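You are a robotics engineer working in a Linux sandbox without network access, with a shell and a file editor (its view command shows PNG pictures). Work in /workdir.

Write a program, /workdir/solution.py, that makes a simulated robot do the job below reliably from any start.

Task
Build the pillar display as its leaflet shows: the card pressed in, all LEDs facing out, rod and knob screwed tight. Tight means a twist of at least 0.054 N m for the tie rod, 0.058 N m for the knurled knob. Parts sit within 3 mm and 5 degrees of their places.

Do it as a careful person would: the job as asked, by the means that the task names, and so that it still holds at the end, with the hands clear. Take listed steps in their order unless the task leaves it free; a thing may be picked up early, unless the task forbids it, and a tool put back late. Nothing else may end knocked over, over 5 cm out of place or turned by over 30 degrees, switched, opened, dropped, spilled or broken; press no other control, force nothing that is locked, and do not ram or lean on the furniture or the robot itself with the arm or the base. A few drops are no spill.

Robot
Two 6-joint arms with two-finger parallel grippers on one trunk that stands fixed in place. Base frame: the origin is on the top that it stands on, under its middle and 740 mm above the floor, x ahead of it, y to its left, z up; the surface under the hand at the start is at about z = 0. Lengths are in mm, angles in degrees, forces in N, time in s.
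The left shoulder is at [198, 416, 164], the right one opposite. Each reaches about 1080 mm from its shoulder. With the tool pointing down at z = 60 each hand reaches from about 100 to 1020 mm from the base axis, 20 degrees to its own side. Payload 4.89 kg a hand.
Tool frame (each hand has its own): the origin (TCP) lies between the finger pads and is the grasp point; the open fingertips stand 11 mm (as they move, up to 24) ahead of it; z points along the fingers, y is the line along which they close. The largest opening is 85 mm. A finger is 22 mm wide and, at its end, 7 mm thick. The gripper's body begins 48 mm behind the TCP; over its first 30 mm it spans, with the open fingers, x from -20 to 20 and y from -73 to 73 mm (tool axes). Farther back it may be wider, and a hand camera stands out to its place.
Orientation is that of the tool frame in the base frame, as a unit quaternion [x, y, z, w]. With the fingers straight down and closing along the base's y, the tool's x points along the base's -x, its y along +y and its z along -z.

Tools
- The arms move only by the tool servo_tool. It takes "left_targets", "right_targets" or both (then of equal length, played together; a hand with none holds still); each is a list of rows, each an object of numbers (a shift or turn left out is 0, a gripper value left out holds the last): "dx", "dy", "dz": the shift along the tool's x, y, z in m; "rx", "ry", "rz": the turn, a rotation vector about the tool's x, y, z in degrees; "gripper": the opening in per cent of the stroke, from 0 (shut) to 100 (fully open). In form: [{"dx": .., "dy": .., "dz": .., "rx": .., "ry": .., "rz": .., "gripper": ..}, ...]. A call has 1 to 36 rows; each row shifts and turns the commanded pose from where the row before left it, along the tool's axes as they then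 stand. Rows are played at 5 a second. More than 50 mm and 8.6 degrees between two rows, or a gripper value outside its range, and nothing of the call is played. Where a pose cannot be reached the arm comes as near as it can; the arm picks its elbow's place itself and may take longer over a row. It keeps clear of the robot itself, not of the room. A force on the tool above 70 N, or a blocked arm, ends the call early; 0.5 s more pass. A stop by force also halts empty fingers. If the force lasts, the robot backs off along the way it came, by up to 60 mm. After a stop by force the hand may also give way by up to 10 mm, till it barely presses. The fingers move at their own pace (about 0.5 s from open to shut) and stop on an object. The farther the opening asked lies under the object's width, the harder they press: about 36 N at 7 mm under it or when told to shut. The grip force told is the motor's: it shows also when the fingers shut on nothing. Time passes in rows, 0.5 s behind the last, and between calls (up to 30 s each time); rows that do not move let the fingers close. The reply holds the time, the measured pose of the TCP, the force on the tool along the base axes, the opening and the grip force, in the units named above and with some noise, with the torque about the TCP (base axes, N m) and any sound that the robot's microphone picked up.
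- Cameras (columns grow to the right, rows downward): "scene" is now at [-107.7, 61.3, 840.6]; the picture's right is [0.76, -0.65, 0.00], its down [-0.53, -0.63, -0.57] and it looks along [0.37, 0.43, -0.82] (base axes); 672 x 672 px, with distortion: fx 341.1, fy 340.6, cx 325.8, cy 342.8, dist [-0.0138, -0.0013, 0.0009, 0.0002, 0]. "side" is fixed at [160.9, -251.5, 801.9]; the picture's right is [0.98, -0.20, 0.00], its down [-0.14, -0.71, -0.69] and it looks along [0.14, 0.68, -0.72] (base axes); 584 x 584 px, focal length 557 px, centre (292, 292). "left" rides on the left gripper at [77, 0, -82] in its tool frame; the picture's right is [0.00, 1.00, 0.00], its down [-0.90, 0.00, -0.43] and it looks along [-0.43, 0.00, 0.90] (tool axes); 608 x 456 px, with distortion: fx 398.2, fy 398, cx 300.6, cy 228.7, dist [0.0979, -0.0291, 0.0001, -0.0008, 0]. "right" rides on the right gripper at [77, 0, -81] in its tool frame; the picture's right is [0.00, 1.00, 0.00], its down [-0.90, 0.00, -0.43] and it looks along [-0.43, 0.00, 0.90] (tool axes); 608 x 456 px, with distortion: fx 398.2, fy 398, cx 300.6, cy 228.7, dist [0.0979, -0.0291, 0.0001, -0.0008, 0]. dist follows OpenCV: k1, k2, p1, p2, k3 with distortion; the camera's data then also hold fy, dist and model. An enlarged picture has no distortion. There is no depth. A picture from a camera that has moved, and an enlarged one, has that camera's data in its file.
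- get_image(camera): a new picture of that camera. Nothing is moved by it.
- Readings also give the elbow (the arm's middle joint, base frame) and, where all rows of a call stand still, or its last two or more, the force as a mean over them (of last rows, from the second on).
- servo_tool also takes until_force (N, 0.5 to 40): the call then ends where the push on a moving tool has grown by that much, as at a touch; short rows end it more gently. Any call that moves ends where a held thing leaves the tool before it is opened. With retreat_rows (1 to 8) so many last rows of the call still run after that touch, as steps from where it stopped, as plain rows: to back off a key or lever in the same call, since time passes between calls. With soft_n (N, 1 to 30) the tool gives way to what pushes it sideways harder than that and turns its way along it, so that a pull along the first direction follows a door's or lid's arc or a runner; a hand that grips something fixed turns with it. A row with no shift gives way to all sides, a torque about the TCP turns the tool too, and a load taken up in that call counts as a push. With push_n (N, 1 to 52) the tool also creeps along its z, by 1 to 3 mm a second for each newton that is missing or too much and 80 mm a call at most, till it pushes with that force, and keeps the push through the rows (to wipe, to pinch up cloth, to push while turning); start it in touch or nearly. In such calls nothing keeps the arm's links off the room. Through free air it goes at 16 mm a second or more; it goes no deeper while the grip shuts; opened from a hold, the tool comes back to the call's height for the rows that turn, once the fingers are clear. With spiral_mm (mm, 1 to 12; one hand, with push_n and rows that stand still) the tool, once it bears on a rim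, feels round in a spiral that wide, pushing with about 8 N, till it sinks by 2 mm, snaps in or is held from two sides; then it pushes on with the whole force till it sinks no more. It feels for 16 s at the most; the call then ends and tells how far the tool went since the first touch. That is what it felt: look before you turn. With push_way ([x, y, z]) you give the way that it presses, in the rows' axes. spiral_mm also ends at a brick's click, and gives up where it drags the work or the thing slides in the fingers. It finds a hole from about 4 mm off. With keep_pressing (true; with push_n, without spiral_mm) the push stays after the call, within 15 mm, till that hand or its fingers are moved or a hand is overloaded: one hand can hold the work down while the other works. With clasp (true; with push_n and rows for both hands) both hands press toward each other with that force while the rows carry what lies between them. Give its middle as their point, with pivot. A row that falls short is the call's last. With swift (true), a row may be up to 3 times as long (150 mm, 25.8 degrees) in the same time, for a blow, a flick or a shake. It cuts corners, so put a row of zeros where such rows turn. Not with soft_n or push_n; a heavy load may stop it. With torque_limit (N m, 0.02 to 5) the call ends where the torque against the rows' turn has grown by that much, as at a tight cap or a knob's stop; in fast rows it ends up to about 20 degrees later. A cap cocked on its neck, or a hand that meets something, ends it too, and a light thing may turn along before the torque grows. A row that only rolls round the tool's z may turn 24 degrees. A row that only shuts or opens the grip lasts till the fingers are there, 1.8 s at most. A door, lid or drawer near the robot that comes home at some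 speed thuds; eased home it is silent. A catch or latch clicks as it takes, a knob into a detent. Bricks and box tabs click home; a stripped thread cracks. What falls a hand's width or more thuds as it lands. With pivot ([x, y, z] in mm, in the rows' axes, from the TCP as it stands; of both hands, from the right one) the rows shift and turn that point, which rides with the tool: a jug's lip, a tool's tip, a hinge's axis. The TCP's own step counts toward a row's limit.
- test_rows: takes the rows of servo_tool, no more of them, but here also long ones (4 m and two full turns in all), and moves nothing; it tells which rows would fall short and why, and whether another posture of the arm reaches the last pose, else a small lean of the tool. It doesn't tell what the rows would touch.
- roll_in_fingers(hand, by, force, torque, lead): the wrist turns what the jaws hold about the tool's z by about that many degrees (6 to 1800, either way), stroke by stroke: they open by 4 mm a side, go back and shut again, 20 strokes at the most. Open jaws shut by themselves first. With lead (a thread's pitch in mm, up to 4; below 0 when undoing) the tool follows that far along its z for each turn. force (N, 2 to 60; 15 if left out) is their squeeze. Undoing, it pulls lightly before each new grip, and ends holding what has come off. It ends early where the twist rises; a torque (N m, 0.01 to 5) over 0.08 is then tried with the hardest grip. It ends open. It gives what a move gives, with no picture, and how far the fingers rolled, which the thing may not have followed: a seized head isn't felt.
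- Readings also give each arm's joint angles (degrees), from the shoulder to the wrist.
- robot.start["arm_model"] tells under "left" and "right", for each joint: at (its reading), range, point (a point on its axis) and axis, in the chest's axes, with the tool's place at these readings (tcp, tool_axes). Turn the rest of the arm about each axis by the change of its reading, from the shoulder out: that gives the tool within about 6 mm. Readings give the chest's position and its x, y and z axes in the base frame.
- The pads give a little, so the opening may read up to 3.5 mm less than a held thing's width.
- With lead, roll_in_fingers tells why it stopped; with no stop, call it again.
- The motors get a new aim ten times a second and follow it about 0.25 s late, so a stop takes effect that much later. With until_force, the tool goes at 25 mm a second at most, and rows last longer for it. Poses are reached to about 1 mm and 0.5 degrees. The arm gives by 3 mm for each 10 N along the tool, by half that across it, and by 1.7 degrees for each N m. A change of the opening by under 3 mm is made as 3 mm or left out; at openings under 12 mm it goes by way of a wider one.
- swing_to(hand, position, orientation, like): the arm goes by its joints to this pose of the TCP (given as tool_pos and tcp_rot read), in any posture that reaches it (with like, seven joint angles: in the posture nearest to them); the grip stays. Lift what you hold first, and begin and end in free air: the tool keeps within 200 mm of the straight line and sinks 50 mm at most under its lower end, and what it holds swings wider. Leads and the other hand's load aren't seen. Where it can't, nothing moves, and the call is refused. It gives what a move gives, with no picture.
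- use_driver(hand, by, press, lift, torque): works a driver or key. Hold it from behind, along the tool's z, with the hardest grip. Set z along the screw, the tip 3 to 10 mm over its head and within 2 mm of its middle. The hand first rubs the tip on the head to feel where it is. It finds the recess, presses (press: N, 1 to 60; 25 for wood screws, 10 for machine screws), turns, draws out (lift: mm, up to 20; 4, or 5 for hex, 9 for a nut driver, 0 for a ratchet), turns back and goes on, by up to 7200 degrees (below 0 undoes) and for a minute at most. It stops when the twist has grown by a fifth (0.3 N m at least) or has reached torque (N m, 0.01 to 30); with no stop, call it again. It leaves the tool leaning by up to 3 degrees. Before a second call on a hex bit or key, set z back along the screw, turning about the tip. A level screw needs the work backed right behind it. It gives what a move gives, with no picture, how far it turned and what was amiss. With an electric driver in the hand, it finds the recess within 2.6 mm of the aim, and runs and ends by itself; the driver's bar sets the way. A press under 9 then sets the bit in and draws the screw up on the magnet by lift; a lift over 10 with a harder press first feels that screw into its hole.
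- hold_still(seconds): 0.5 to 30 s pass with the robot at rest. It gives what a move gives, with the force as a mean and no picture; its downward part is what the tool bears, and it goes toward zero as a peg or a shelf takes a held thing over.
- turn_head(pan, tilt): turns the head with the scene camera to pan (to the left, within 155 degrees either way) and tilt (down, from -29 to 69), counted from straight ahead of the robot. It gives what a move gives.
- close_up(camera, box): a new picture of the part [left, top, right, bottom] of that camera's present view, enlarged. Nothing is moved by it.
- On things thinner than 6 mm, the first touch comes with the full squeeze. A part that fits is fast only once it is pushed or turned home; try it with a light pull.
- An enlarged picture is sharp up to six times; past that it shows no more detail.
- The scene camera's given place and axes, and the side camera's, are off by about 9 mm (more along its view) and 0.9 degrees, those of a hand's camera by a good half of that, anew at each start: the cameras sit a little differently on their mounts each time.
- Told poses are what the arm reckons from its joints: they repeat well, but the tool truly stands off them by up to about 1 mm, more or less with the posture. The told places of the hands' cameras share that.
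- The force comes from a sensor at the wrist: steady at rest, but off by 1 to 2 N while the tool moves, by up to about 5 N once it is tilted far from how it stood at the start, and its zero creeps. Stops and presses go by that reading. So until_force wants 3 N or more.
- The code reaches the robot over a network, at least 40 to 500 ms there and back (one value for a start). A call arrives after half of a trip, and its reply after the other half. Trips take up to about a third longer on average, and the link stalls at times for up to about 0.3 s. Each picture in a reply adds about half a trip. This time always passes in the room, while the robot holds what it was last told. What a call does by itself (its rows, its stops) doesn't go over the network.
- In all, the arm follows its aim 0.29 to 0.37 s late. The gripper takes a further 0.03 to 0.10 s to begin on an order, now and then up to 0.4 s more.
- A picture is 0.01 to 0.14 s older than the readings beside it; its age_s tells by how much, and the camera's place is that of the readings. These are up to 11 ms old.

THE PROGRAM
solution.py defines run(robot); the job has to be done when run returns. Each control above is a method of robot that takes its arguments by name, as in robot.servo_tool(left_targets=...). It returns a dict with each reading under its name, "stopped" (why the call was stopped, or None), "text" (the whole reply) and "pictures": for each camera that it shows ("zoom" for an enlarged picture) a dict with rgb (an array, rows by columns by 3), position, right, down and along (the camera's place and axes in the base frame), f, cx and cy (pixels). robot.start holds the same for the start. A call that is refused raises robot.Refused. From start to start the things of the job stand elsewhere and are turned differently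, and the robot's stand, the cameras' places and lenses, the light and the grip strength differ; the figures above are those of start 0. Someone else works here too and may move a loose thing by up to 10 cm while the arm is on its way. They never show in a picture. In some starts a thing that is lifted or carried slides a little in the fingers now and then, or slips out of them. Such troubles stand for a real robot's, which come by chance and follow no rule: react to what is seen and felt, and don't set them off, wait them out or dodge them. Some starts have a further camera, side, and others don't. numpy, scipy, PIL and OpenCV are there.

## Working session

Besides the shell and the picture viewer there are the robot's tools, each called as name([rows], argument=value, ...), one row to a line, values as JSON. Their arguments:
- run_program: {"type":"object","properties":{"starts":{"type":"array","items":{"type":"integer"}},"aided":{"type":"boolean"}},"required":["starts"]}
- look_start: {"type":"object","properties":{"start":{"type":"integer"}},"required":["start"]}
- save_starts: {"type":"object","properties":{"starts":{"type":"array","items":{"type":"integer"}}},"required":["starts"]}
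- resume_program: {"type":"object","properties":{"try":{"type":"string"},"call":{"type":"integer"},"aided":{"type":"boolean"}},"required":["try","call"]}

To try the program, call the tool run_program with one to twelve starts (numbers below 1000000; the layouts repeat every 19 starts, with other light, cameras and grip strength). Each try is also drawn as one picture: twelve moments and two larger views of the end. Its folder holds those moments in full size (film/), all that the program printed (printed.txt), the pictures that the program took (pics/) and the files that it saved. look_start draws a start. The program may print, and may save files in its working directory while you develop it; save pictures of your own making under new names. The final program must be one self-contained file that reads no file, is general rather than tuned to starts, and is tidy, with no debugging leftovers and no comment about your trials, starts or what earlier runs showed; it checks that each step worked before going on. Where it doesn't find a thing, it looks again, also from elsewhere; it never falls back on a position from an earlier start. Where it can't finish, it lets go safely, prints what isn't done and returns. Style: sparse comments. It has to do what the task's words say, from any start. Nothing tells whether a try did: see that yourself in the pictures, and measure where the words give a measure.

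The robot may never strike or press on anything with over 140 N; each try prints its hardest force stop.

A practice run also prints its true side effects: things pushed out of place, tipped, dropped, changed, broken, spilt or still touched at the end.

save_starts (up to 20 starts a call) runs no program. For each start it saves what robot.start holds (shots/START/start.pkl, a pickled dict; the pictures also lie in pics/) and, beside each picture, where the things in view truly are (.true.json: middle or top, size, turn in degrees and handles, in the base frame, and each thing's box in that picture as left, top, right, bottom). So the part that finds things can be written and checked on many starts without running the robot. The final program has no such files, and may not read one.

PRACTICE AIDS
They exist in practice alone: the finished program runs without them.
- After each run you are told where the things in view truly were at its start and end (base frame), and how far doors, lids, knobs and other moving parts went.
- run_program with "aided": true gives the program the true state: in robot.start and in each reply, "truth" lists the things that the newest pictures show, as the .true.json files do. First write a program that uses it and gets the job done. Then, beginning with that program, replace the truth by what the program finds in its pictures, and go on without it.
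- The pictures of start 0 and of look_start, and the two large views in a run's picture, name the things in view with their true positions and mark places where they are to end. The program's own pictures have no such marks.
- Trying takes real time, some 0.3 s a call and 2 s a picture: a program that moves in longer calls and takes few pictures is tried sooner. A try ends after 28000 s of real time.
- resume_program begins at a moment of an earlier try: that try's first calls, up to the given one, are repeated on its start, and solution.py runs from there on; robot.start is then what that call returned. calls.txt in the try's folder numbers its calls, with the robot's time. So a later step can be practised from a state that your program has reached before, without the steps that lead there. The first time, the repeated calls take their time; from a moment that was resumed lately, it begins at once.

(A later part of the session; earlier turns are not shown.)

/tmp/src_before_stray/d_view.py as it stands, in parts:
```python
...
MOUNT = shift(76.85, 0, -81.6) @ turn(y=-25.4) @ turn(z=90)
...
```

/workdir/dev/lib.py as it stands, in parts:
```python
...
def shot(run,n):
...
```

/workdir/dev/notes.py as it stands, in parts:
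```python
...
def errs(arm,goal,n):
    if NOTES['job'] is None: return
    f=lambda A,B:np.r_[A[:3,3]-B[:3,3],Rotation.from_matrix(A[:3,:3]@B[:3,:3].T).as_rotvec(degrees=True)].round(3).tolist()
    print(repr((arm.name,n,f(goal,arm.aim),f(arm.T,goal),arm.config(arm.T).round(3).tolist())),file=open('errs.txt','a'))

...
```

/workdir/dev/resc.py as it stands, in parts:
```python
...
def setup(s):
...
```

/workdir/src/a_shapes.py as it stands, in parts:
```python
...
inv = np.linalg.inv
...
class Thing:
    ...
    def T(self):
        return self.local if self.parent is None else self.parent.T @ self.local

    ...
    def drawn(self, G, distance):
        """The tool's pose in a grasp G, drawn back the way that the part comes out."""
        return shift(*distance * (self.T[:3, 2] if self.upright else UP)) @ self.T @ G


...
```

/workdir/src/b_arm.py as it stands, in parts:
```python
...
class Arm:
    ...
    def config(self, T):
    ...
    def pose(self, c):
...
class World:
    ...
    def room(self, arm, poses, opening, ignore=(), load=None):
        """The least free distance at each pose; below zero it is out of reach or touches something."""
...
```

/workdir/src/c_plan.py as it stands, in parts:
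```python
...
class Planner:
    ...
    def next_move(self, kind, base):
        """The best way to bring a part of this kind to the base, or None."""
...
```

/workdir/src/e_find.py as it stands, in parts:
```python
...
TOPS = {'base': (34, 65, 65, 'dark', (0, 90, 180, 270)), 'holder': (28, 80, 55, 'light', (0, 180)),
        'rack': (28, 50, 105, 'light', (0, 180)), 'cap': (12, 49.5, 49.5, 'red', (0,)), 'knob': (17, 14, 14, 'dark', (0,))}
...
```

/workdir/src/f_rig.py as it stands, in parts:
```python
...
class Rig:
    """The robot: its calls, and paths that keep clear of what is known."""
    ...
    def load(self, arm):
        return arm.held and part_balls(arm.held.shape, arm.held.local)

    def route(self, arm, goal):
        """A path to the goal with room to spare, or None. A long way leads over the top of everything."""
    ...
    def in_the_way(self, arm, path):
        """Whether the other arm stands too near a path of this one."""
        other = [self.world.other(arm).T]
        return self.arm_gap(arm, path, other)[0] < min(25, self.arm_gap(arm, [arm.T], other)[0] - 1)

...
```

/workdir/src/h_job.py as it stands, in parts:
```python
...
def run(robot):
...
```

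View /tmp/a.png

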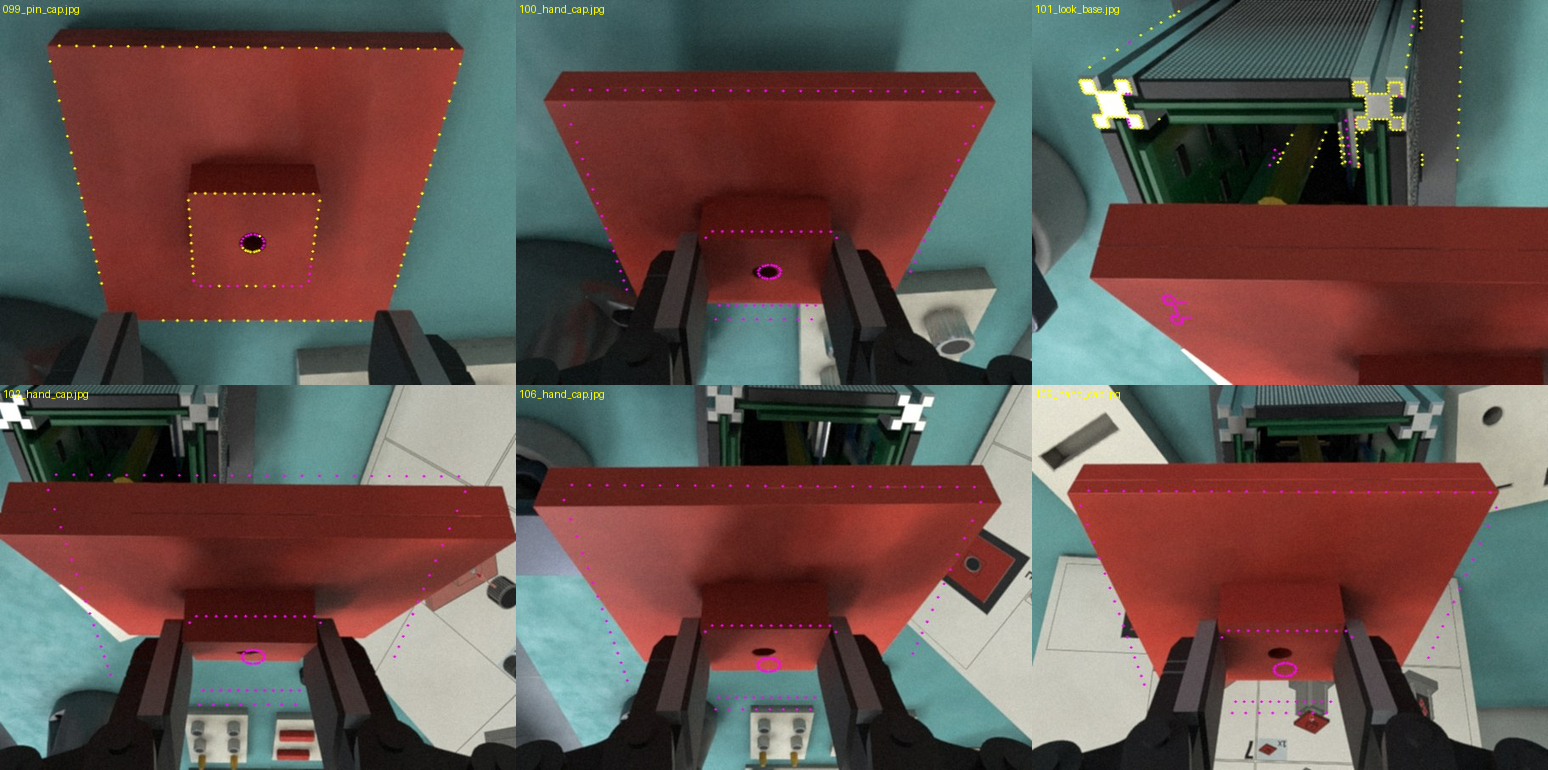

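```bash
cd /workdir && awk '$1>405 && $1<505' runs/038_start58/trace.txt | cut -c1-70; python3 - <<'E'
L=[eval(l) for l in open('/workdir/runs/038_start58/errs.txt')]
last={}
import numpy as np
for i,l in enumerate(L):
    if 85<i<112: print(i,l[0],l[1],np.round(np.array(l[4])*[57.3,1,1,57.3,57.3,57.3]))
L=[eval(l) for l in open('/workdir/runs/038_start68/errs.txt')]
print([(n,np.round(np.array([l for l in L if l[0]==n][-1][4])*[57.3,1,1,57.3,57.3,57.3])) for n in ('left','right')])
E
```

```text
405.6 l 4 {} [356.3  94.2 518.1] 85.1 [1.3, 1.0, -0.6]   {"left joints
408.7 r 11 {'until_force': 6.0} [175.1 257.6 136.2] 33.7 [0.1, -0.5, 0
410.2 r 1 {} [175.1 257.5 136.3] 15.2 [0.0, -0.8, 0.8]   {"right joint
412.7 r 8 {} [175.  257.3 191.8] 15.2 [0.3, 0.2, -0.9]   {"right joint
415.9 l 4 {} [409.1 150.5 517.8] 85.1 [0.1, 0.2, -0.8]   {"left joints
418.0 l 3 {} [409.  150.4 517.8] 85.1 [0.2, 0.1, -0.6]   {"left joints
420.3 l 3 {} [409.  150.4 517.8] 85.1 [0.1, 0.1, -0.7]   {"left joints
422.5 l 3 {} [409.  150.4 517.8] 85.1 [-0.2, 0.1, -0.7]   {"left joint
424.8 l 3 {} [409.  150.4 517.8] 85.1 [-0.2, 0.0, -0.7]   {"left joint
426.9 l 3 {} [407.8 150.3 518.4] 85.1 [0.5, 0.4, -0.8]   {"left joints
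429.1 l 3 {} [408.8 151.1 518.4] 85.1 [0.6, 0.3, -0.9]   {"left joints
431.4 l 3 {} [409.4 151.7 518.5] 85.1 [0.8, 0.2, -1.0]   {"left joints
433.7 l 3 {} [410.2 152.5 518.3] 85.1 [0.4, 0.0, -1.4]   {"left joints
435.8 l 3 {} [410.2 152.5 518.3] 85.1 [0.7, 0.0, -1.4]   {"left joints
437.9 l 3 {} [410.2 152.5 518.2] 85.1 [0.4, -0.1, -0.7]   {"left joint
440.0 l 3 {} [410.2 152.5 518.2] 85.1 [0.3, -0.2, -0.8]   {"left joint
442.1 l 3 {} [410.2 152.5 518.2] 85.1 [0.3, 0.0, -1.0]   {"left joints
444.2 l 3 {} [410.2 152.4 517.3] 85.1 [0.7, 0.3, -0.9]   {"left joints
446.3 l 3 {} [410.8 152.8 518.1] 85.1 [1.0, 0.0, -1.1]   {"left joints
448.3 l 3 {} [410.7 152.8 518.1] 85.1 [0.9, 0.0, -1.2]   {"left joints
450.4 l 3 {} [411.5 153.5 517.8] 85.1 [0.7, -0.4, -0.8]   {"left joint
452.5 l 3 {} [411.5 153.5 517.8] 85.1 [0.9, -0.2, -0.8]   {"left joint
454.6 l 3 {} [410.6 153.  518. ] 85.1 [0.8, -0.4, -0.6]   {"left joint
456.6 l 3 {} [410.6 153.  518. ] 85.1 [0.8, -0.3, -0.8]   {"left joint
459.0 l 3 {} [410.6 153.  518. ] 85.1 [0.7, -0.3, -0.6]   {"left joint
461.0 l 3 {} [410.2 152.6 518.1] 85.1 [0.7, 0.0, -0.5]   {"left joints
463.4 l 3 {} [410.9 153.3 518. ] 85.1 [0.7, -0.4, -0.5]   {"left joint
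465.6 l 3 {} [411.5 153.9 518.1] 85.1 [0.7, -0.4, -0.7]   {"left joint
467.9 l 3 {} [411.4 153.9 518.1] 85.1 [0.8, -0.4, -0.6]   {"left joint
470.0 l 3 {} [410.9 153.  517.9] 85.1 [0.5, -0.2, -0.9]   {"left joint
472.2 l 3 {} [410.9 153.1 517.9] 85.1 [1.1, -0.4, -0.8]   {"left joint
474.3 l 3 {} [410.9 153.1 517.9] 85.1 [0.9, -0.1, -0.7]   {"left joint
476.6 l 3 {} [411.6 153.9 518. ] 85.1 [0.6, -0.6, -0.6]   {"left joint
478.7 l 3 {} [411.6 153.9 518. ] 85.1 [0.7, -0.7, -0.5]   {"left joint
480.8 l 3 {} [410.9 153.3 517.9] 85.1 [1.0, -0.2, -1.0]   {"left joint
482.9 l 3 {} [410.9 153.4 517.9] 85.1 [1.2, 0.3, -0.7]   {"left joints
485.0 l 3 {} [411.7 154.1 517.7] 85.1 [0.9, 1.0, -0.8]   {"left joints
487.1 l 3 {} [412.5 154.7 517.7] 85.1 [0.9, 0.5, -0.6]   {"left joints
489.1 l 3 {} [411.5 153.9 517.8] 85.1 [1.0, 0.7, -0.6]   {"left joints
491.2 l 3 {} [411.4 153.6 518.7] 85.1 [0.6, 0.5, -1.2]   {"left joints
493.4 l 3 {} [411.9 154.4 518.7] 85.1 [0.9, 1.0, -1.4]   {"left joints
495.4 l 3 {} [411.8 155.2 517.8] 85.1 [0.9, 0.0, -1.0]   {"left joints
497.5 l 3 {} [411.8 155.2 517.8] 85.1 [0.9, 0.1, -1.3]   {"left joints
499.6 l 3 {} [411.8 155.2 517.8] 85.1 [1.0, 0.2, -1.4]   {"left joints
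502.0 l 3 {} [412.5 154.5 518.6] 85.1 [1.0, 0.5, -1.2]   {"left joints
504.0 l 3 {} [412.  153.9 517.7] 85.1 [1.2, 0.3, -0.9]   {"left joints
86 left 3 [-19. 419. 761.  -0.  -0.  -0.]
87 left 3 [-19. 419. 761.  -0.  -0.  -0.]
88 left 3 [-19. 421. 760.   0.   0.   0.]
89 left 3 [-19. 421. 760.   0.   0.   0.]
90 left 3 [-19. 421. 760.   0.   0.   0.]
91 left 3 [-19. 422. 761.   0.   0.   0.]
92 left 3 [-19. 419. 760.  -0.   0.   0.]
93 left 3 [-20. 419. 760.  -0.   0.   0.]
94 left 3 [-20. 418. 760.  -0.   0.  -0.]
95 left 3 [-20. 418. 760.  -0.   0.   0.]
96 left 3 [-20. 419. 760.  -0.  -0.  -0.]
97 left 3 [-20. 420. 760.  -0.  -0.  -0.]
98 left 3 [-20. 421. 760.   0.   0.   0.]
99 left 3 [-20. 421. 760.   0.   0.   0.]
100 left 3 [-20. 419. 760.  -0.   0.   0.]
101 left 3 [-20. 419. 760.  -0.   0.  -0.]
102 left 3 [-20. 421. 760.   0.  -0.  -0.]
103 left 3 [-20. 421. 760.   0.  -0.  -0.]
104 left 3 [-20. 421. 760.   0.  -0.   0.]
105 left 3 [-20. 421. 760.   0.  -0.   0.]
106 left 3 [-20. 420. 760.   0.  -0.   0.]
107 left 3 [-19. 418. 760.  -0.  -0.  -1.]
108 left 3 [-19. 418. 761.  -0.  -0.  -0.]
109 left 3 [-19. 421. 760.   0.  -0.  -0.]
110 left 3 [-19. 421. 760.   0.  -0.  -0.]
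111 left 3 [-19. 421. 760.   0.  -0.  -0.]
[('left', array([ 33., 389., 500.,   8.,   0.,  -3.])), ('right', array([ 39., 540., 720.,   5.,  -0.,   0.]))]
```

```bash
cd /workdir && cat > dev/path.py <<'E'
from resc import *
def world(run,n):
    s=int(run.split('start')[1])%19; w,th=setup(s); v,things,_,d=shot(run,n); w.things=things; th={t.kind:t for t in things if t.kind in TOPS}
    rig=Rig.__new__(Rig); rig.world=w; rig.arms=w.arms
    return w,th,rig,v
if __name__=='__main__':
    w,th,rig,v=world('038_start68',95); L,R=w.arms; L.T=L.aim=v.told@inv(MOUNT); R.T=R.aim=R.pose(np.array([0.68,540,720,0.08,0,0])); p=Planner(w)
    o=p.next_move('knob',th['base']); part=o.part; L.opening=46
    print(o.cost,L.config(part.T@o.grasp.G)*[57.3,1,1,57.3,57.3,57.3])
    print(w.room(L,[part.drawn(o.grasp.G,h) for h in range(0,300,20)],46,[part]))
    g=part.drawn(o.grasp.G,42.5); print(w.room(L,[L.aim,g],46), rig.route(L,g) is not None)
    path=rig.route(L,g); print(rig.in_the_way(L,path) if path else None)
E
python3 dev/path.py; awk '$1>828' runs/038_start68/trace.txt | cut -c1-70 | head
```

```text
3.9346139006562684 [ 34. 326. 268.  -0.   0.  11.]
[ 3.  3.  1. -2.  4. 10. 12. 20. 20. 20. 20. 20. 20. 20. 20.]
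[20. -1.] False
None
828.6 l 1 {} [429.6 504.5 105. ] 46.3 [-1.2, -0.1, 0.5]   {"left joint
830.1 l 1 {} [429.6 504.5 104.9] 85.2 [-1.0, 0.0, 0.7]   {"left joints
832.2 l 5 {} [429.6 504.5 105. ] 85.2 [-1.2, -0.1, 0.4]   {"left joint
834.2 l 1 {} [429.6 504.5 104.9] 46.3 [-0.9, -0.1, 0.7]   {"left joint
835.5 l 1 {} [429.6 504.5 104.9] 85.2 [-1.0, 0.0, 0.8]   {"left joints
837.6 l 5 {} [429.6 504.5 104.9] 85.2 [-1.0, -0.2, 0.6]   {"left joint
839.3 l 1 {} [429.6 504.5 104.8] 46.3 [-1.1, -0.2, 0.6]   {"left joint
840.6 l 1 {} [429.6 504.5 104.8] 85.2 [-1.1, -0.1, 0.8]   {"left joint
842.7 l 5 {} [429.6 504.5 104.8] 85.2 [-1.0, -0.2, 0.7]   {"left joint
844.5 l 1 {} [430.3 505.2 104.8] 46.3 [-1.1, -0.8, 1.1]   {"left joint
```

```bash
cd /workdir && cat > dev/moved.py <<'E'
import sys,glob,pickle,numpy as np
for d in sorted(glob.glob(f'/workdir/runs/{sys.argv[1]}*')):
    last={}
    for f in sorted(glob.glob(d+'/dbg/*.pkl')):
        t=pickle.load(open(f,'rb'))['truth']
        if isinstance(t,dict): t=t['things']
        for x in t or []:
            n=x['name']
            if n in ('pillar leaflet','pillar base','post holder','module holder','carrying handle','side lock'):
                p=np.r_[x['centre'][:2],x['yaw']]
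                if n in last and (np.abs(p-last[n][0])>(1.6 if n=='pillar leaflet' else 3.5)).any(): print(d[-11:],n,last[n][1],f.split('/')[-1][:-4],p-last[n][0])
                last[n]=(p,f.split('/')[-1][:-4])
E
python3 dev/moved.py 038
```

```text
038_start64 pillar base 107_there_base 108_look_base [ 6. 21. 92.]
038_start64 pillar base 108_look_base 109_far_knob [-1. -5.  4.]
038_start64 pillar leaflet 114_far_knob 115_far_knob [ 4.  2. -1.]
038_start68 module holder 010_pin_module 011_look_rack [47. -6.  1.]
038_start68 module holder 079_pin_module 080_hand_module [-47.   6.  -1.]
038_start71 pillar base 127_there_base 128_hand_knob [ 35. -14.  33.]
038_start71 pillar leaflet 129_hand_knob 130_seated_knob [ 2. -3.  0.]
```

```bash
cd /workdir && wc -l src/*.py && cat src/a_shapes.py src/b_arm.py
```

```text
   232 src/a_shapes.py
   214 src/b_arm.py
   261 src/c_plan.py
   196 src/d_view.py
   182 src/e_find.py
   227 src/ee_stray.py
   211 src/f_rig.py
   331 src/g_sight.py
   401 src/h_job.py
  2255 total
"""Builds the pillar display: card, tie rod, four posts, four LED modules, cap and knob.

Lengths are in mm and angles in degrees; poses are 4 x 4 matrices.
"""
import itertools
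import math
from contextlib import suppress

import cv2
import numpy as np
from scipy.optimize import least_squares
from scipy.spatial.transform import Rotation

UP = np.array([0.0, 0.0, 1.0])


class Trouble(Exception):
    """A step did not work."""


# ---------------------------------------------------------------- poses

def shift(x=0.0, y=0.0, z=0.0):
    T = np.eye(4)
    T[:3, 3] = x, y, z
    return T


def turn(x=0.0, y=0.0, z=0.0):
    T = np.eye(4)
    T[:3, :3] = Rotation.from_rotvec([x, y, z], degrees=True).as_matrix()
    return T


def flat(x, y, yaw, z=0.0):
    return shift(x, y, z) @ turn(z=yaw)


def twist(v):
    return shift(*v[:3]) @ turn(*v[3:6])


def untwist(T):
    return np.r_[T[:3, 3], Rotation.from_matrix(T[:3, :3]).as_rotvec(degrees=True)]


def apply(T, points):
    return np.asarray(points, float) @ T[:3, :3].T + T[:3, 3]


def yaw_of(T):
    return math.degrees(math.atan2(T[1, 0], T[0, 0]))


def norm(v):
    return np.linalg.norm(v, axis=-1)


def unit(v):
    return v / np.maximum(norm(v), 1e-9)[..., None]


def lattice(xs, ys, zs):
    return np.array(list(itertools.product(xs, ys, zs)), float)


def raised(T, height):
    return shift(z=height) @ T


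def gap(A, B):
    """Distance and angle between two poses."""
    v = untwist(inv(A) @ B)
    return norm(v[:3]), norm(v[3:])


def blend(A, B, f):
    v = untwist(inv(A) @ B)
    return A @ twist(f * v)


inv = np.linalg.inv
DOWN = turn(y=180)


# ---------------------------------------------------------------- the kit

def box(hx, hy, z0, z1, x=0.0, y=0.0):
    return np.array([[x - hx, y - hy, z0], [x + hx, y + hy, z1]], float)


def outline(hx, hy, z, x=0.0, y=0.0):
    c = [(x + i * hx, y + j * hy, z) for i, j in ((-1, -1), (1, -1), (1, 1), (-1, 1))]
    return [(c[k], c[(k + 1) % 4]) for k in range(4)]


def uprights(hx, hy, z0, z1, x=0.0, y=0.0):
    return [((x + i * hx, y + j * hy, z0), (x + i * hx, y + j * hy, z1)) for i in (-1, 1) for j in (-1, 1)]


def circle(r, z, x=0.0, y=0.0, n=16):
    c = [(x + r * math.cos(a), y + r * math.sin(a), z) for a in np.linspace(0, 2 * math.pi, n + 1)]
    return list(zip(c, c[1:]))


def cross(z, outer, groove, core):
    """The section of a corner post."""
    quarter = [(core, groove), (outer, groove), (outer, outer), (groove, outer), (groove, core)]
    c = [tuple(p) for a in range(0, 360, 90) for p in apply(flat(0, 0, a, z), np.c_[quarter, np.zeros(5)])]
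    return list(zip(c, c[1:] + c[:1]))


def slab(hx, hy, z0, z1, y=0.0):
    return outline(hx, hy, z0, y=y) + uprights(hx, hy, z0, z1, y=y) + outline(hx, hy, z1, y=y)


class Shape:
    """Boxes, round pieces (radius, foot, top) and the edges that show in pictures."""

    def __init__(self, boxes=(), rounds=(), edges=()):
        self.boxes = np.array(list(boxes) + [box(r, r, a, b) for r, a, b in rounds])
        self.screens = np.array(list(boxes) + [box(0.7 * r, 0.7 * r, a, b) for r, a, b in rounds])
        self.rounds = rounds
        self.edges = np.array(edges, float).reshape(-1, 2, 3)
        self.bounds = np.array([self.boxes[:, 0].min(0), self.boxes[:, 1].max(0)])
        self.height = self.bounds[1, 2]


CORNERS = ((1, 1), (-1, 1), (-1, -1), (1, -1))
POST_HOLES = ((0, -32), (0, 32), (-55, -32), (-55, 32))
RACK_SLOTS = (-81, -27, 27, 81)

SHAPES = {
    'base': Shape(
        [box(65, 65, 0, 34), box(20.1, 4.5, 34, 42, y=17)],
        edges=outline(65, 65, 34) + outline(20.1, 4.5, 42, y=17)
        + [e for i, j in CORNERS for e in outline(8.95, 8.95, 34, 37.5 * i, 37.5 * j)]),
    'holder': Shape([box(80, 55, 0, 28)], edges=outline(80, 55, 28) + outline(80, 55, 0)),
    'rack': Shape([box(50, 105, 0, 28)], edges=outline(50, 105, 28) + outline(50, 105, 0)),
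    'card': Shape(
        [box(20, 1, 7, 59), box(16, 1, 0, 7), box(13, 3.5, 34, 52)],
        edges=slab(20, 1, 7, 59) + outline(16, 1, 0) + slab(13, 3.5, 34, 52)),
    'rod': Shape(rounds=[(5.95, 7.1, 123), (3, 125.2, 155.5), (2.1, 155.5, 157.1), (3, 0, 6)]),
    'post': Shape(
        [box(7.5, 7.5, 0, 141)],
        edges=uprights(7.5, 7.5, 2, 139) + cross(141, 6.65, 3, 3.55) + cross(1.4, 7.5, 2.1, 3.55)),
    'module': Shape(
        [box(29.4, 2.5, 0, 120, y=-4), box(33, 1.5, 1.3, 118.7), box(24.5, 2.5, 2, 118, y=4)],
        edges=slab(29.4, 2.5, 0, 120, y=-4) + slab(33, 1.5, 1.3, 118.7)[:8] + outline(32.4, 0.8, 120)[1::2]
        + slab(24.5, 2.5, 2, 118, y=4)),
    'cap': Shape(
        [box(49.5, 49.5, 0, 12), box(17, 17, 12, 26)],
        edges=outline(49.5, 49.5, 12) + outline(17, 17, 26) + circle(3.4, 26, n=8)),
    'knob': Shape(rounds=[(13.6, 0, 17)]),
}

SEATS = {
    'card': [shift(0, 17, 35.5)],
    'rod': [shift(z=26.5)],
    'post': [shift(37.5 * i, 37.5 * j, 14) for i, j in CORNERS],
    'module': [turn(z=a) @ shift(0, -37.5, 34) for a in (0, 90, 180, 270)],
    'cap': [shift(z=148.5)],
    'knob': [shift(z=174.5)],
}
# How far above its seat a part meets the mouth that takes it.
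STROKE = {'card': 6.5, 'rod': 7.5, 'post': 20, 'module': 121, 'cap': 35, 'knob': 9}
# Turns about its own axis that leave a part the same.
TURNS = {'card': (0,), 'post': range(0, 360, 90), 'module': (0,), 'cap': range(0, 360, 90),
         'rod': range(0, 360, 45), 'knob': range(0, 360, 45)}
ORDER = ('card', 'rod') + ('post',) * 4 + ('module',) * 4 + ('cap', 'knob')


class Thing:
    """A thing that lies on the table (no parent) or rides on another thing or in a hand."""

    def __init__(self, kind, local, parent=None):
        self.kind, self.local, self.parent = kind, local, parent
        self.shape = SHAPES[kind]
        self.home = None if parent is None else (parent, local)
        self.views, self.sunk = [], 0  # for a part that went astray: the pictures that show it, and how deep it may stick

    @property
    def T(self):
        return self.local if self.parent is None else self.parent.T @ self.local

    def attach(self, parent, T):
        self.parent = parent
        self.local = T if parent is None else inv(parent.T) @ T

    @property
    def astray(self):
        return self.parent is None and bool(self.views)

    @property
    def upright(self):
        return self.T[2, 2] > 0.85

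    def corners(self):
        return apply(self.T, lattice(*self.shape.bounds.T))

    def drawn(self, G, distance):
        """The tool's pose in a grasp G, drawn back the way that the part comes out."""
        return shift(*distance * (self.T[:3, 2] if self.upright else UP)) @ self.T @ G


def end_for_end(part):
    return shift(z=part.shape.height) @ turn(y=180)


def stock(holder, rack):
    """The parts as they come, standing in the two holders."""
    parts = [Thing('card', shift(55, 32, 4), holder), Thing('rod', shift(54, -33, 4), holder)]
    parts += [Thing('post', shift(x, y, 4), holder) for x, y in POST_HOLES]
    return parts + [Thing('module', shift(0, y, 4), rack) for y in RACK_SLOTS]


def box_distances(points, T, boxes):
    """Signed distance from each point to the nearest of the boxes at pose T."""
    p = (points - T[:3, 3]) @ T[:3, :3]
    best = np.inf
    for low, high in boxes:
        d = np.abs(p - (low + high) / 2) - (high - low) / 2
        best = np.minimum(best, norm(np.maximum(d, 0)) + np.minimum(d.max(-1), 0))
    return best


def fill(low, high, largest):
    """Balls (x, y, z, radius) that fill a box."""
    low, high = np.minimum(low, high), np.maximum(low, high)
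    r = min((high - low).min() / 2, largest)
    axes = [np.linspace(a + r, b - r, math.ceil((b - a - 2 * r) / (1.5 * r) - 1e-6) + 1) for a, b in zip(low, high)]
    return np.array([(*p, r) for p in itertools.product(*axes)])


# ---------------------------------------------------------------- the arms

PAD = 12.0  # a grasp's point lies this far ahead of the TCP
SAG = 24.0  # how far a part may slide in the fingers and still be held
HOVER = SAG + 8
OVERHEAD = 190.0  # above everything on the table
MAST = np.array([(0, 0, 35, 62), (45, 0, 100, 45), (-55, 0, 100, 45)]
                + [(13 - 0.2 * z, 0, z, 40) for z in range(140, 800, 50)] + [(-140, 0, 860, 100)], float)


def fingertip(opening):
    """How far the fingers' ends are ahead of the TCP."""
    return math.sqrt(57 ** 2 - (opening / 2 - 5) ** 2) - 32.5


def finger_boxes(opening):
    half, tip = opening / 2, fingertip(opening)
    one = [((-11, half, tip - 7), (11, half + 7, tip)), ((-11, half, tip - 38), (11, half + 14, tip - 6)),
           ((-14, half + 2, tip - 58), (14, half + 32, tip - 40)), ((-18, 20, -84), (18, 65 + opening / 8, -56)),
           ((-18, half / 2 + 8, -58), (18, half / 2 + 48, tip - 58))]
    one = np.array(one, float)
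    return np.sort(np.concatenate([one, one * (1, -1, 1)]), axis=1)


def hand_balls(opening, known={}):
    """The gripper and its camera as balls in the tool frame, margins included."""
    key = round(opening)
    if key not in known:
        balls = [fill(low, high, 5 if high[2] > -30 else 10) for low, high in finger_boxes(key)]
        balls = np.concatenate(balls) + (0, 0, 0, 1)
        body = [(0, 0, -74, 28), (0, 22, -74, 27), (0, -22, -74, 27), (0, 0, -115, 44), (0, 0, -155, 46),
                (83, 0, -96, 26), (55, 0, -112, 22), (-44, 0, -102, 31)]
        known[key] = np.concatenate([balls, body])
    return known[key]


def part_balls(shape, T):
    """A part held at pose T in the tool frame as balls, with the room that it takes if it slides down."""
    low, high = shape.bounds
    balls = fill(np.minimum(low, -6) * (1, 1, 0) - SAG * UP, np.maximum(high, 6), 9)
    return np.c_[apply(T, balls[:, :3]), balls[:, 3]]


class Arm:
    """A UR5e in its elbow-up posture.

    A config is (heading, reach and height of the wrist, pitch, lean, roll), angles in radians.
    """
    UPPER, FORE, SHOULDER, ASIDE, WRIST, TOOL = 425.0, 392.0, 164.0, 134.0, 100.0, 242.0
    HOUSING = (70.0, 115.0, 160.0)

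    def __init__(self, name, foot):
        self.name, self.foot = name, np.array([foot[0], foot[1], 0.0])
        self.side = -1.0 if name == 'left' else 1.0
        self.column = np.array([(*foot[:2], z, r) for z, r in ((15, 80), (80, 66), (160, 66), (195, 62))])
        self.T, self.aim = np.eye(4), np.eye(4)
        self.opening, self.shut = 85.0, False
        self.held, self.gripped, self.slid = None, 0.0, 0.0
        self.eye, self.calibrated = np.eye(4), False

    def axes(self, heading, pitch):
        zero = np.zeros_like(heading)
        ahead = np.stack([np.cos(heading), np.sin(heading), zero], -1)
        left = np.stack([-np.sin(heading), np.cos(heading), zero], -1)
        c, s = np.cos(pitch)[..., None], np.sin(pitch)[..., None]
        return ahead, left, c * ahead - s * UP, -s * ahead - c * UP

    def config(self, T):
        x, z = T[..., :3, 0], T[..., :3, 2]
        w = T[..., :3, 3] - self.TOOL * z - self.foot
        reach = np.sqrt(np.maximum(w[..., 0] ** 2 + w[..., 1] ** 2 - self.ASIDE ** 2, 0))
        heading = np.arctan2(w[..., 1], w[..., 0]) - self.side * np.arctan2(self.ASIDE, reach)
        heading = (heading + math.pi) % (2 * math.pi) - math.pi
        ahead, left, _, _ = self.axes(heading, heading)
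        pitch = np.arctan2(-(z * ahead).sum(-1), -z[..., 2])
        link = self.axes(heading, pitch)[2]
        lean = np.arcsin(np.clip((z * left).sum(-1), -1, 1))
        roll = np.arctan2((x * np.cross(z, link)).sum(-1), -(x * link).sum(-1))
        return np.stack([heading, reach, w[..., 2], pitch, lean, roll], -1)

    def pose(self, c):
        heading, reach, height, pitch, lean, roll = np.moveaxis(c, -1, 0)
        ahead, left, link, down = self.axes(heading, pitch)
        z = np.cos(lean)[..., None] * down + np.sin(lean)[..., None] * left
        x = np.sin(roll)[..., None] * np.cross(z, link) - np.cos(roll)[..., None] * link
        T = np.zeros(heading.shape + (4, 4))
        T[..., :3, 0], T[..., :3, 1], T[..., :3, 2], T[..., 3, 3] = x, np.cross(z, x), z, 1
        T[..., :3, 3] = (self.foot + reach[..., None] * ahead + self.side * self.ASIDE * left
                         + height[..., None] * UP + self.TOOL * z)
        return T

    def links(self, T):
        """For poses T: the room left to the joints' limits, and the links as balls."""
        heading, reach, height, pitch, lean, roll = np.moveaxis(self.config(T), -1, 0)
        ahead, left, link, _ = self.axes(heading, pitch)
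        inward = self.side * left
        a, h = reach - self.WRIST * np.cos(pitch), height + self.WRIST * np.sin(pitch) - self.SHOULDER
        span = np.maximum(np.hypot(a, h), 40)
        lift = np.arctan2(a, h) - np.arccos(
            np.clip((span ** 2 + self.UPPER ** 2 - self.FORE ** 2) / (2 * span * self.UPPER), -1, 1))
        room = np.minimum.reduce([
            span - 162, 800 - span, reach - 50, 3 * (166 - np.degrees(np.abs(heading))),
            3 * (168 - np.degrees(np.abs(roll))), 3 * (np.degrees(lift) + 88), 3 * (66 - np.degrees(np.abs(lean)))])
        shoulder = self.foot + self.SHOULDER * UP
        elbow = shoulder + self.UPPER * (np.sin(lift)[:, None] * ahead + np.cos(lift)[:, None] * UP)
        wrist = shoulder + a[:, None] * ahead + h[:, None] * UP
        hand, z = T[:, :3, 3] - self.TOOL * T[:, :3, 2], T[:, :3, 2]
        balls = [(shoulder + s * inward, 64) for s in self.HOUSING]
        balls += [(shoulder + f * (elbow - shoulder) + 138 * inward, 60) for f in np.linspace(0.1, 0.9, 7)]
        balls += [(elbow + s * inward, 72) for s in (7, 80, 150)]
        balls += [(elbow + f * (wrist - elbow) + 7 * inward, 54) for f in np.linspace(0.15, 0.9, 6)]
        balls += [(wrist + s * inward, 54) for s in (-15, 60, 130)]
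        balls += [(wrist + self.ASIDE * inward - 25 * link, 54), (hand - 50 * link, 54),
                  (hand - 20 * z, 54), (hand + 45 * z, 50)]
        return room, np.stack([np.c_[p, np.full(len(p), r)] for p, r in balls], 1)

    def carried(self, T, balls):
        """Balls given in the tool frame, at poses T."""
        points = np.einsum('nij,kj->nki', T[:, :3, :3], balls[:, :3]) + T[:, None, :3, 3]
        return np.concatenate([points, np.broadcast_to(balls[:, 3:], points.shape[:2] + (1,))], -1)

    def body(self, T, opening):
        """The hand as a few large balls, with the margin that the robot keeps to itself."""
        hand = [(0, 0, -80, 44), (0, 0, -120, 54), (83, 0, -96, 35), (-44, 0, -102, 41)]
        for s in (-1, 1):
            hand += [(0, s * (opening / 2 + 7), 8, 29), (0, s * (opening / 2 + 18), -28, 32),
                     (0, s * (50 + opening / 8), -62, 34)]
        return self.carried(T, np.array(hand))


def ball_gaps(a, b):
    """The least gap between balls a (poses, balls, 4) and balls b, for each pose."""
    d = norm(a[:, :, None, :3] - b[..., None, :, :3]) - a[:, :, None, 3] - b[..., None, :, 3]
    return d.min((1, 2))


def walls(ends):
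    far, left, right = ends
    return [(np.eye(4), np.array([b], float)) for b in (
        [(far - 10, -3000, 0), (3000, 3000, 3000)], [(-3000, left + 20, 0), (3000, 3000, 3000)],
        [(-3000, -3000, 0), (3000, right - 20, 3000)])]


class World:
    """What stands where, and how much room an arm has among it."""

    def __init__(self, arms):
        self.arms, self.things, self.fixed, self.margin = arms, [], [], 0.0

    def other(self, arm):
        return self.arms[arm is self.arms[0]]

    def fence(self, leaflet, ends):
        """Takes in the walls, the leaflet and whatever stands beyond the kit on either side."""
        ys = [t.T[1, 3] for t in self.things] + [leaflet[1, 3]]
        spans = [(-210, 210), (-3000, min(ys) - leaflet[1, 3] - 260), (max(ys) - leaflet[1, 3] + 260, 3000)]
        self.fixed = [(leaflet @ turn(y=35), np.array([[(0, a, -10), (60, b, 330)]], float)) for a, b in spans]
        self.fixed += [(leaflet, np.array([[(120, a, 0), (200, b, 170)]], float)) for a, b in spans[:1]]
        self.fixed += [(np.eye(4), np.array([b], float)) for b in (
            [(150, -3000, 0), (3000, min(ys) - 200, 75)], [(150, max(ys) + 200, 0), (3000, 3000, 75)])]
        self.fixed += walls(ends)

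    def on(self, parent, kind=None):
        return [t for t in self.things if t.parent is parent and kind in (None, t.kind)]

    def solids(self, ignore=()):
        loose = [t for t in self.things if not isinstance(t.parent, Arm) and t not in ignore]
        return [(t.T, t.shape.boxes) for t in loose] + self.fixed

    def ball_room(self, balls, ignore=(), cap=40.0):
        room = np.minimum((balls[..., 2] - balls[..., 3]).min(-1) + 1, cap)
        for T, boxes in self.solids(ignore):
            corners = apply(T, lattice(*zip(boxes[:, 0].min(0), boxes[:, 1].max(0))))
            reach = balls[..., 3:] + cap
            near = ((balls[..., :3] > corners.min(0) - reach) & (balls[..., :3] < corners.max(0) + reach)).all(-1)
            if near.any():
                picked = balls[near]
                np.minimum.at(room, np.nonzero(near)[0], box_distances(picked[:, :3], T, boxes) - picked[:, 3])
        return room

    def room(self, arm, poses, opening, ignore=(), load=None):
        """The least free distance at each pose; below zero it is out of reach or touches something."""
        T = np.array(poses).reshape(-1, 4, 4)
        room, links = arm.links(T)
        whole = np.concatenate([links, arm.body(T, opening)], 1)
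        columns = np.concatenate([a.column for a in self.arms])
        shoulder = 0.6 * links[:, 1:2] + 0.4 * links[:, 2:3] + (0, 0, 0, 10)
        upper = np.concatenate([links[:, :10] - (0, 0, 0, 6), shoulder], 1)
        room = np.minimum.reduce([room, ball_gaps(whole[:, 22:], upper),
                                  ball_gaps(whole[:, 13:], columns), ball_gaps(whole[:, 3:], MAST)]) - self.margin
        live = room > -5
        if live.any():
            hand = hand_balls(opening) if load is None else np.concatenate([hand_balls(opening), load])
            hand = arm.carried(T[live], hand)
            room[live] = np.minimum.reduce([room[live], self.ball_room(links[live], ignore),
                                            self.ball_room(hand, ignore, 20.0)])
            if load is not None:
                robot = np.concatenate([links[live, :10], np.tile(arm.column, (live.sum(), 1, 1))], 1)
                room[live] = np.minimum(room[live], ball_gaps(hand[:, -len(load):], robot))
        return room

    def swing(self, arm, ignore=()):
        """The headings that the arm can turn to before its shoulder sweeps into something."""
        now = arm.config(arm.T)[0]
        headings = now + np.radians(np.arange(-200, 201))
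        inward = arm.side * arm.axes(headings, headings)[1]
        balls = [np.c_[arm.foot + arm.SHOULDER * UP + s * inward, np.full(len(inward), 64)] for s in arm.HOUSING]
        room = self.ball_room(np.stack(balls, 1), ignore) - self.margin / 2
        tight = room < min(room[200], 1) - 0.01
        above, below = np.nonzero(tight[200:])[0], np.nonzero(tight[200::-1])[0]
        return (headings[201 - below[0]] if len(below) else -math.pi,
                headings[199 + above[0]] if len(above) else math.pi)
```

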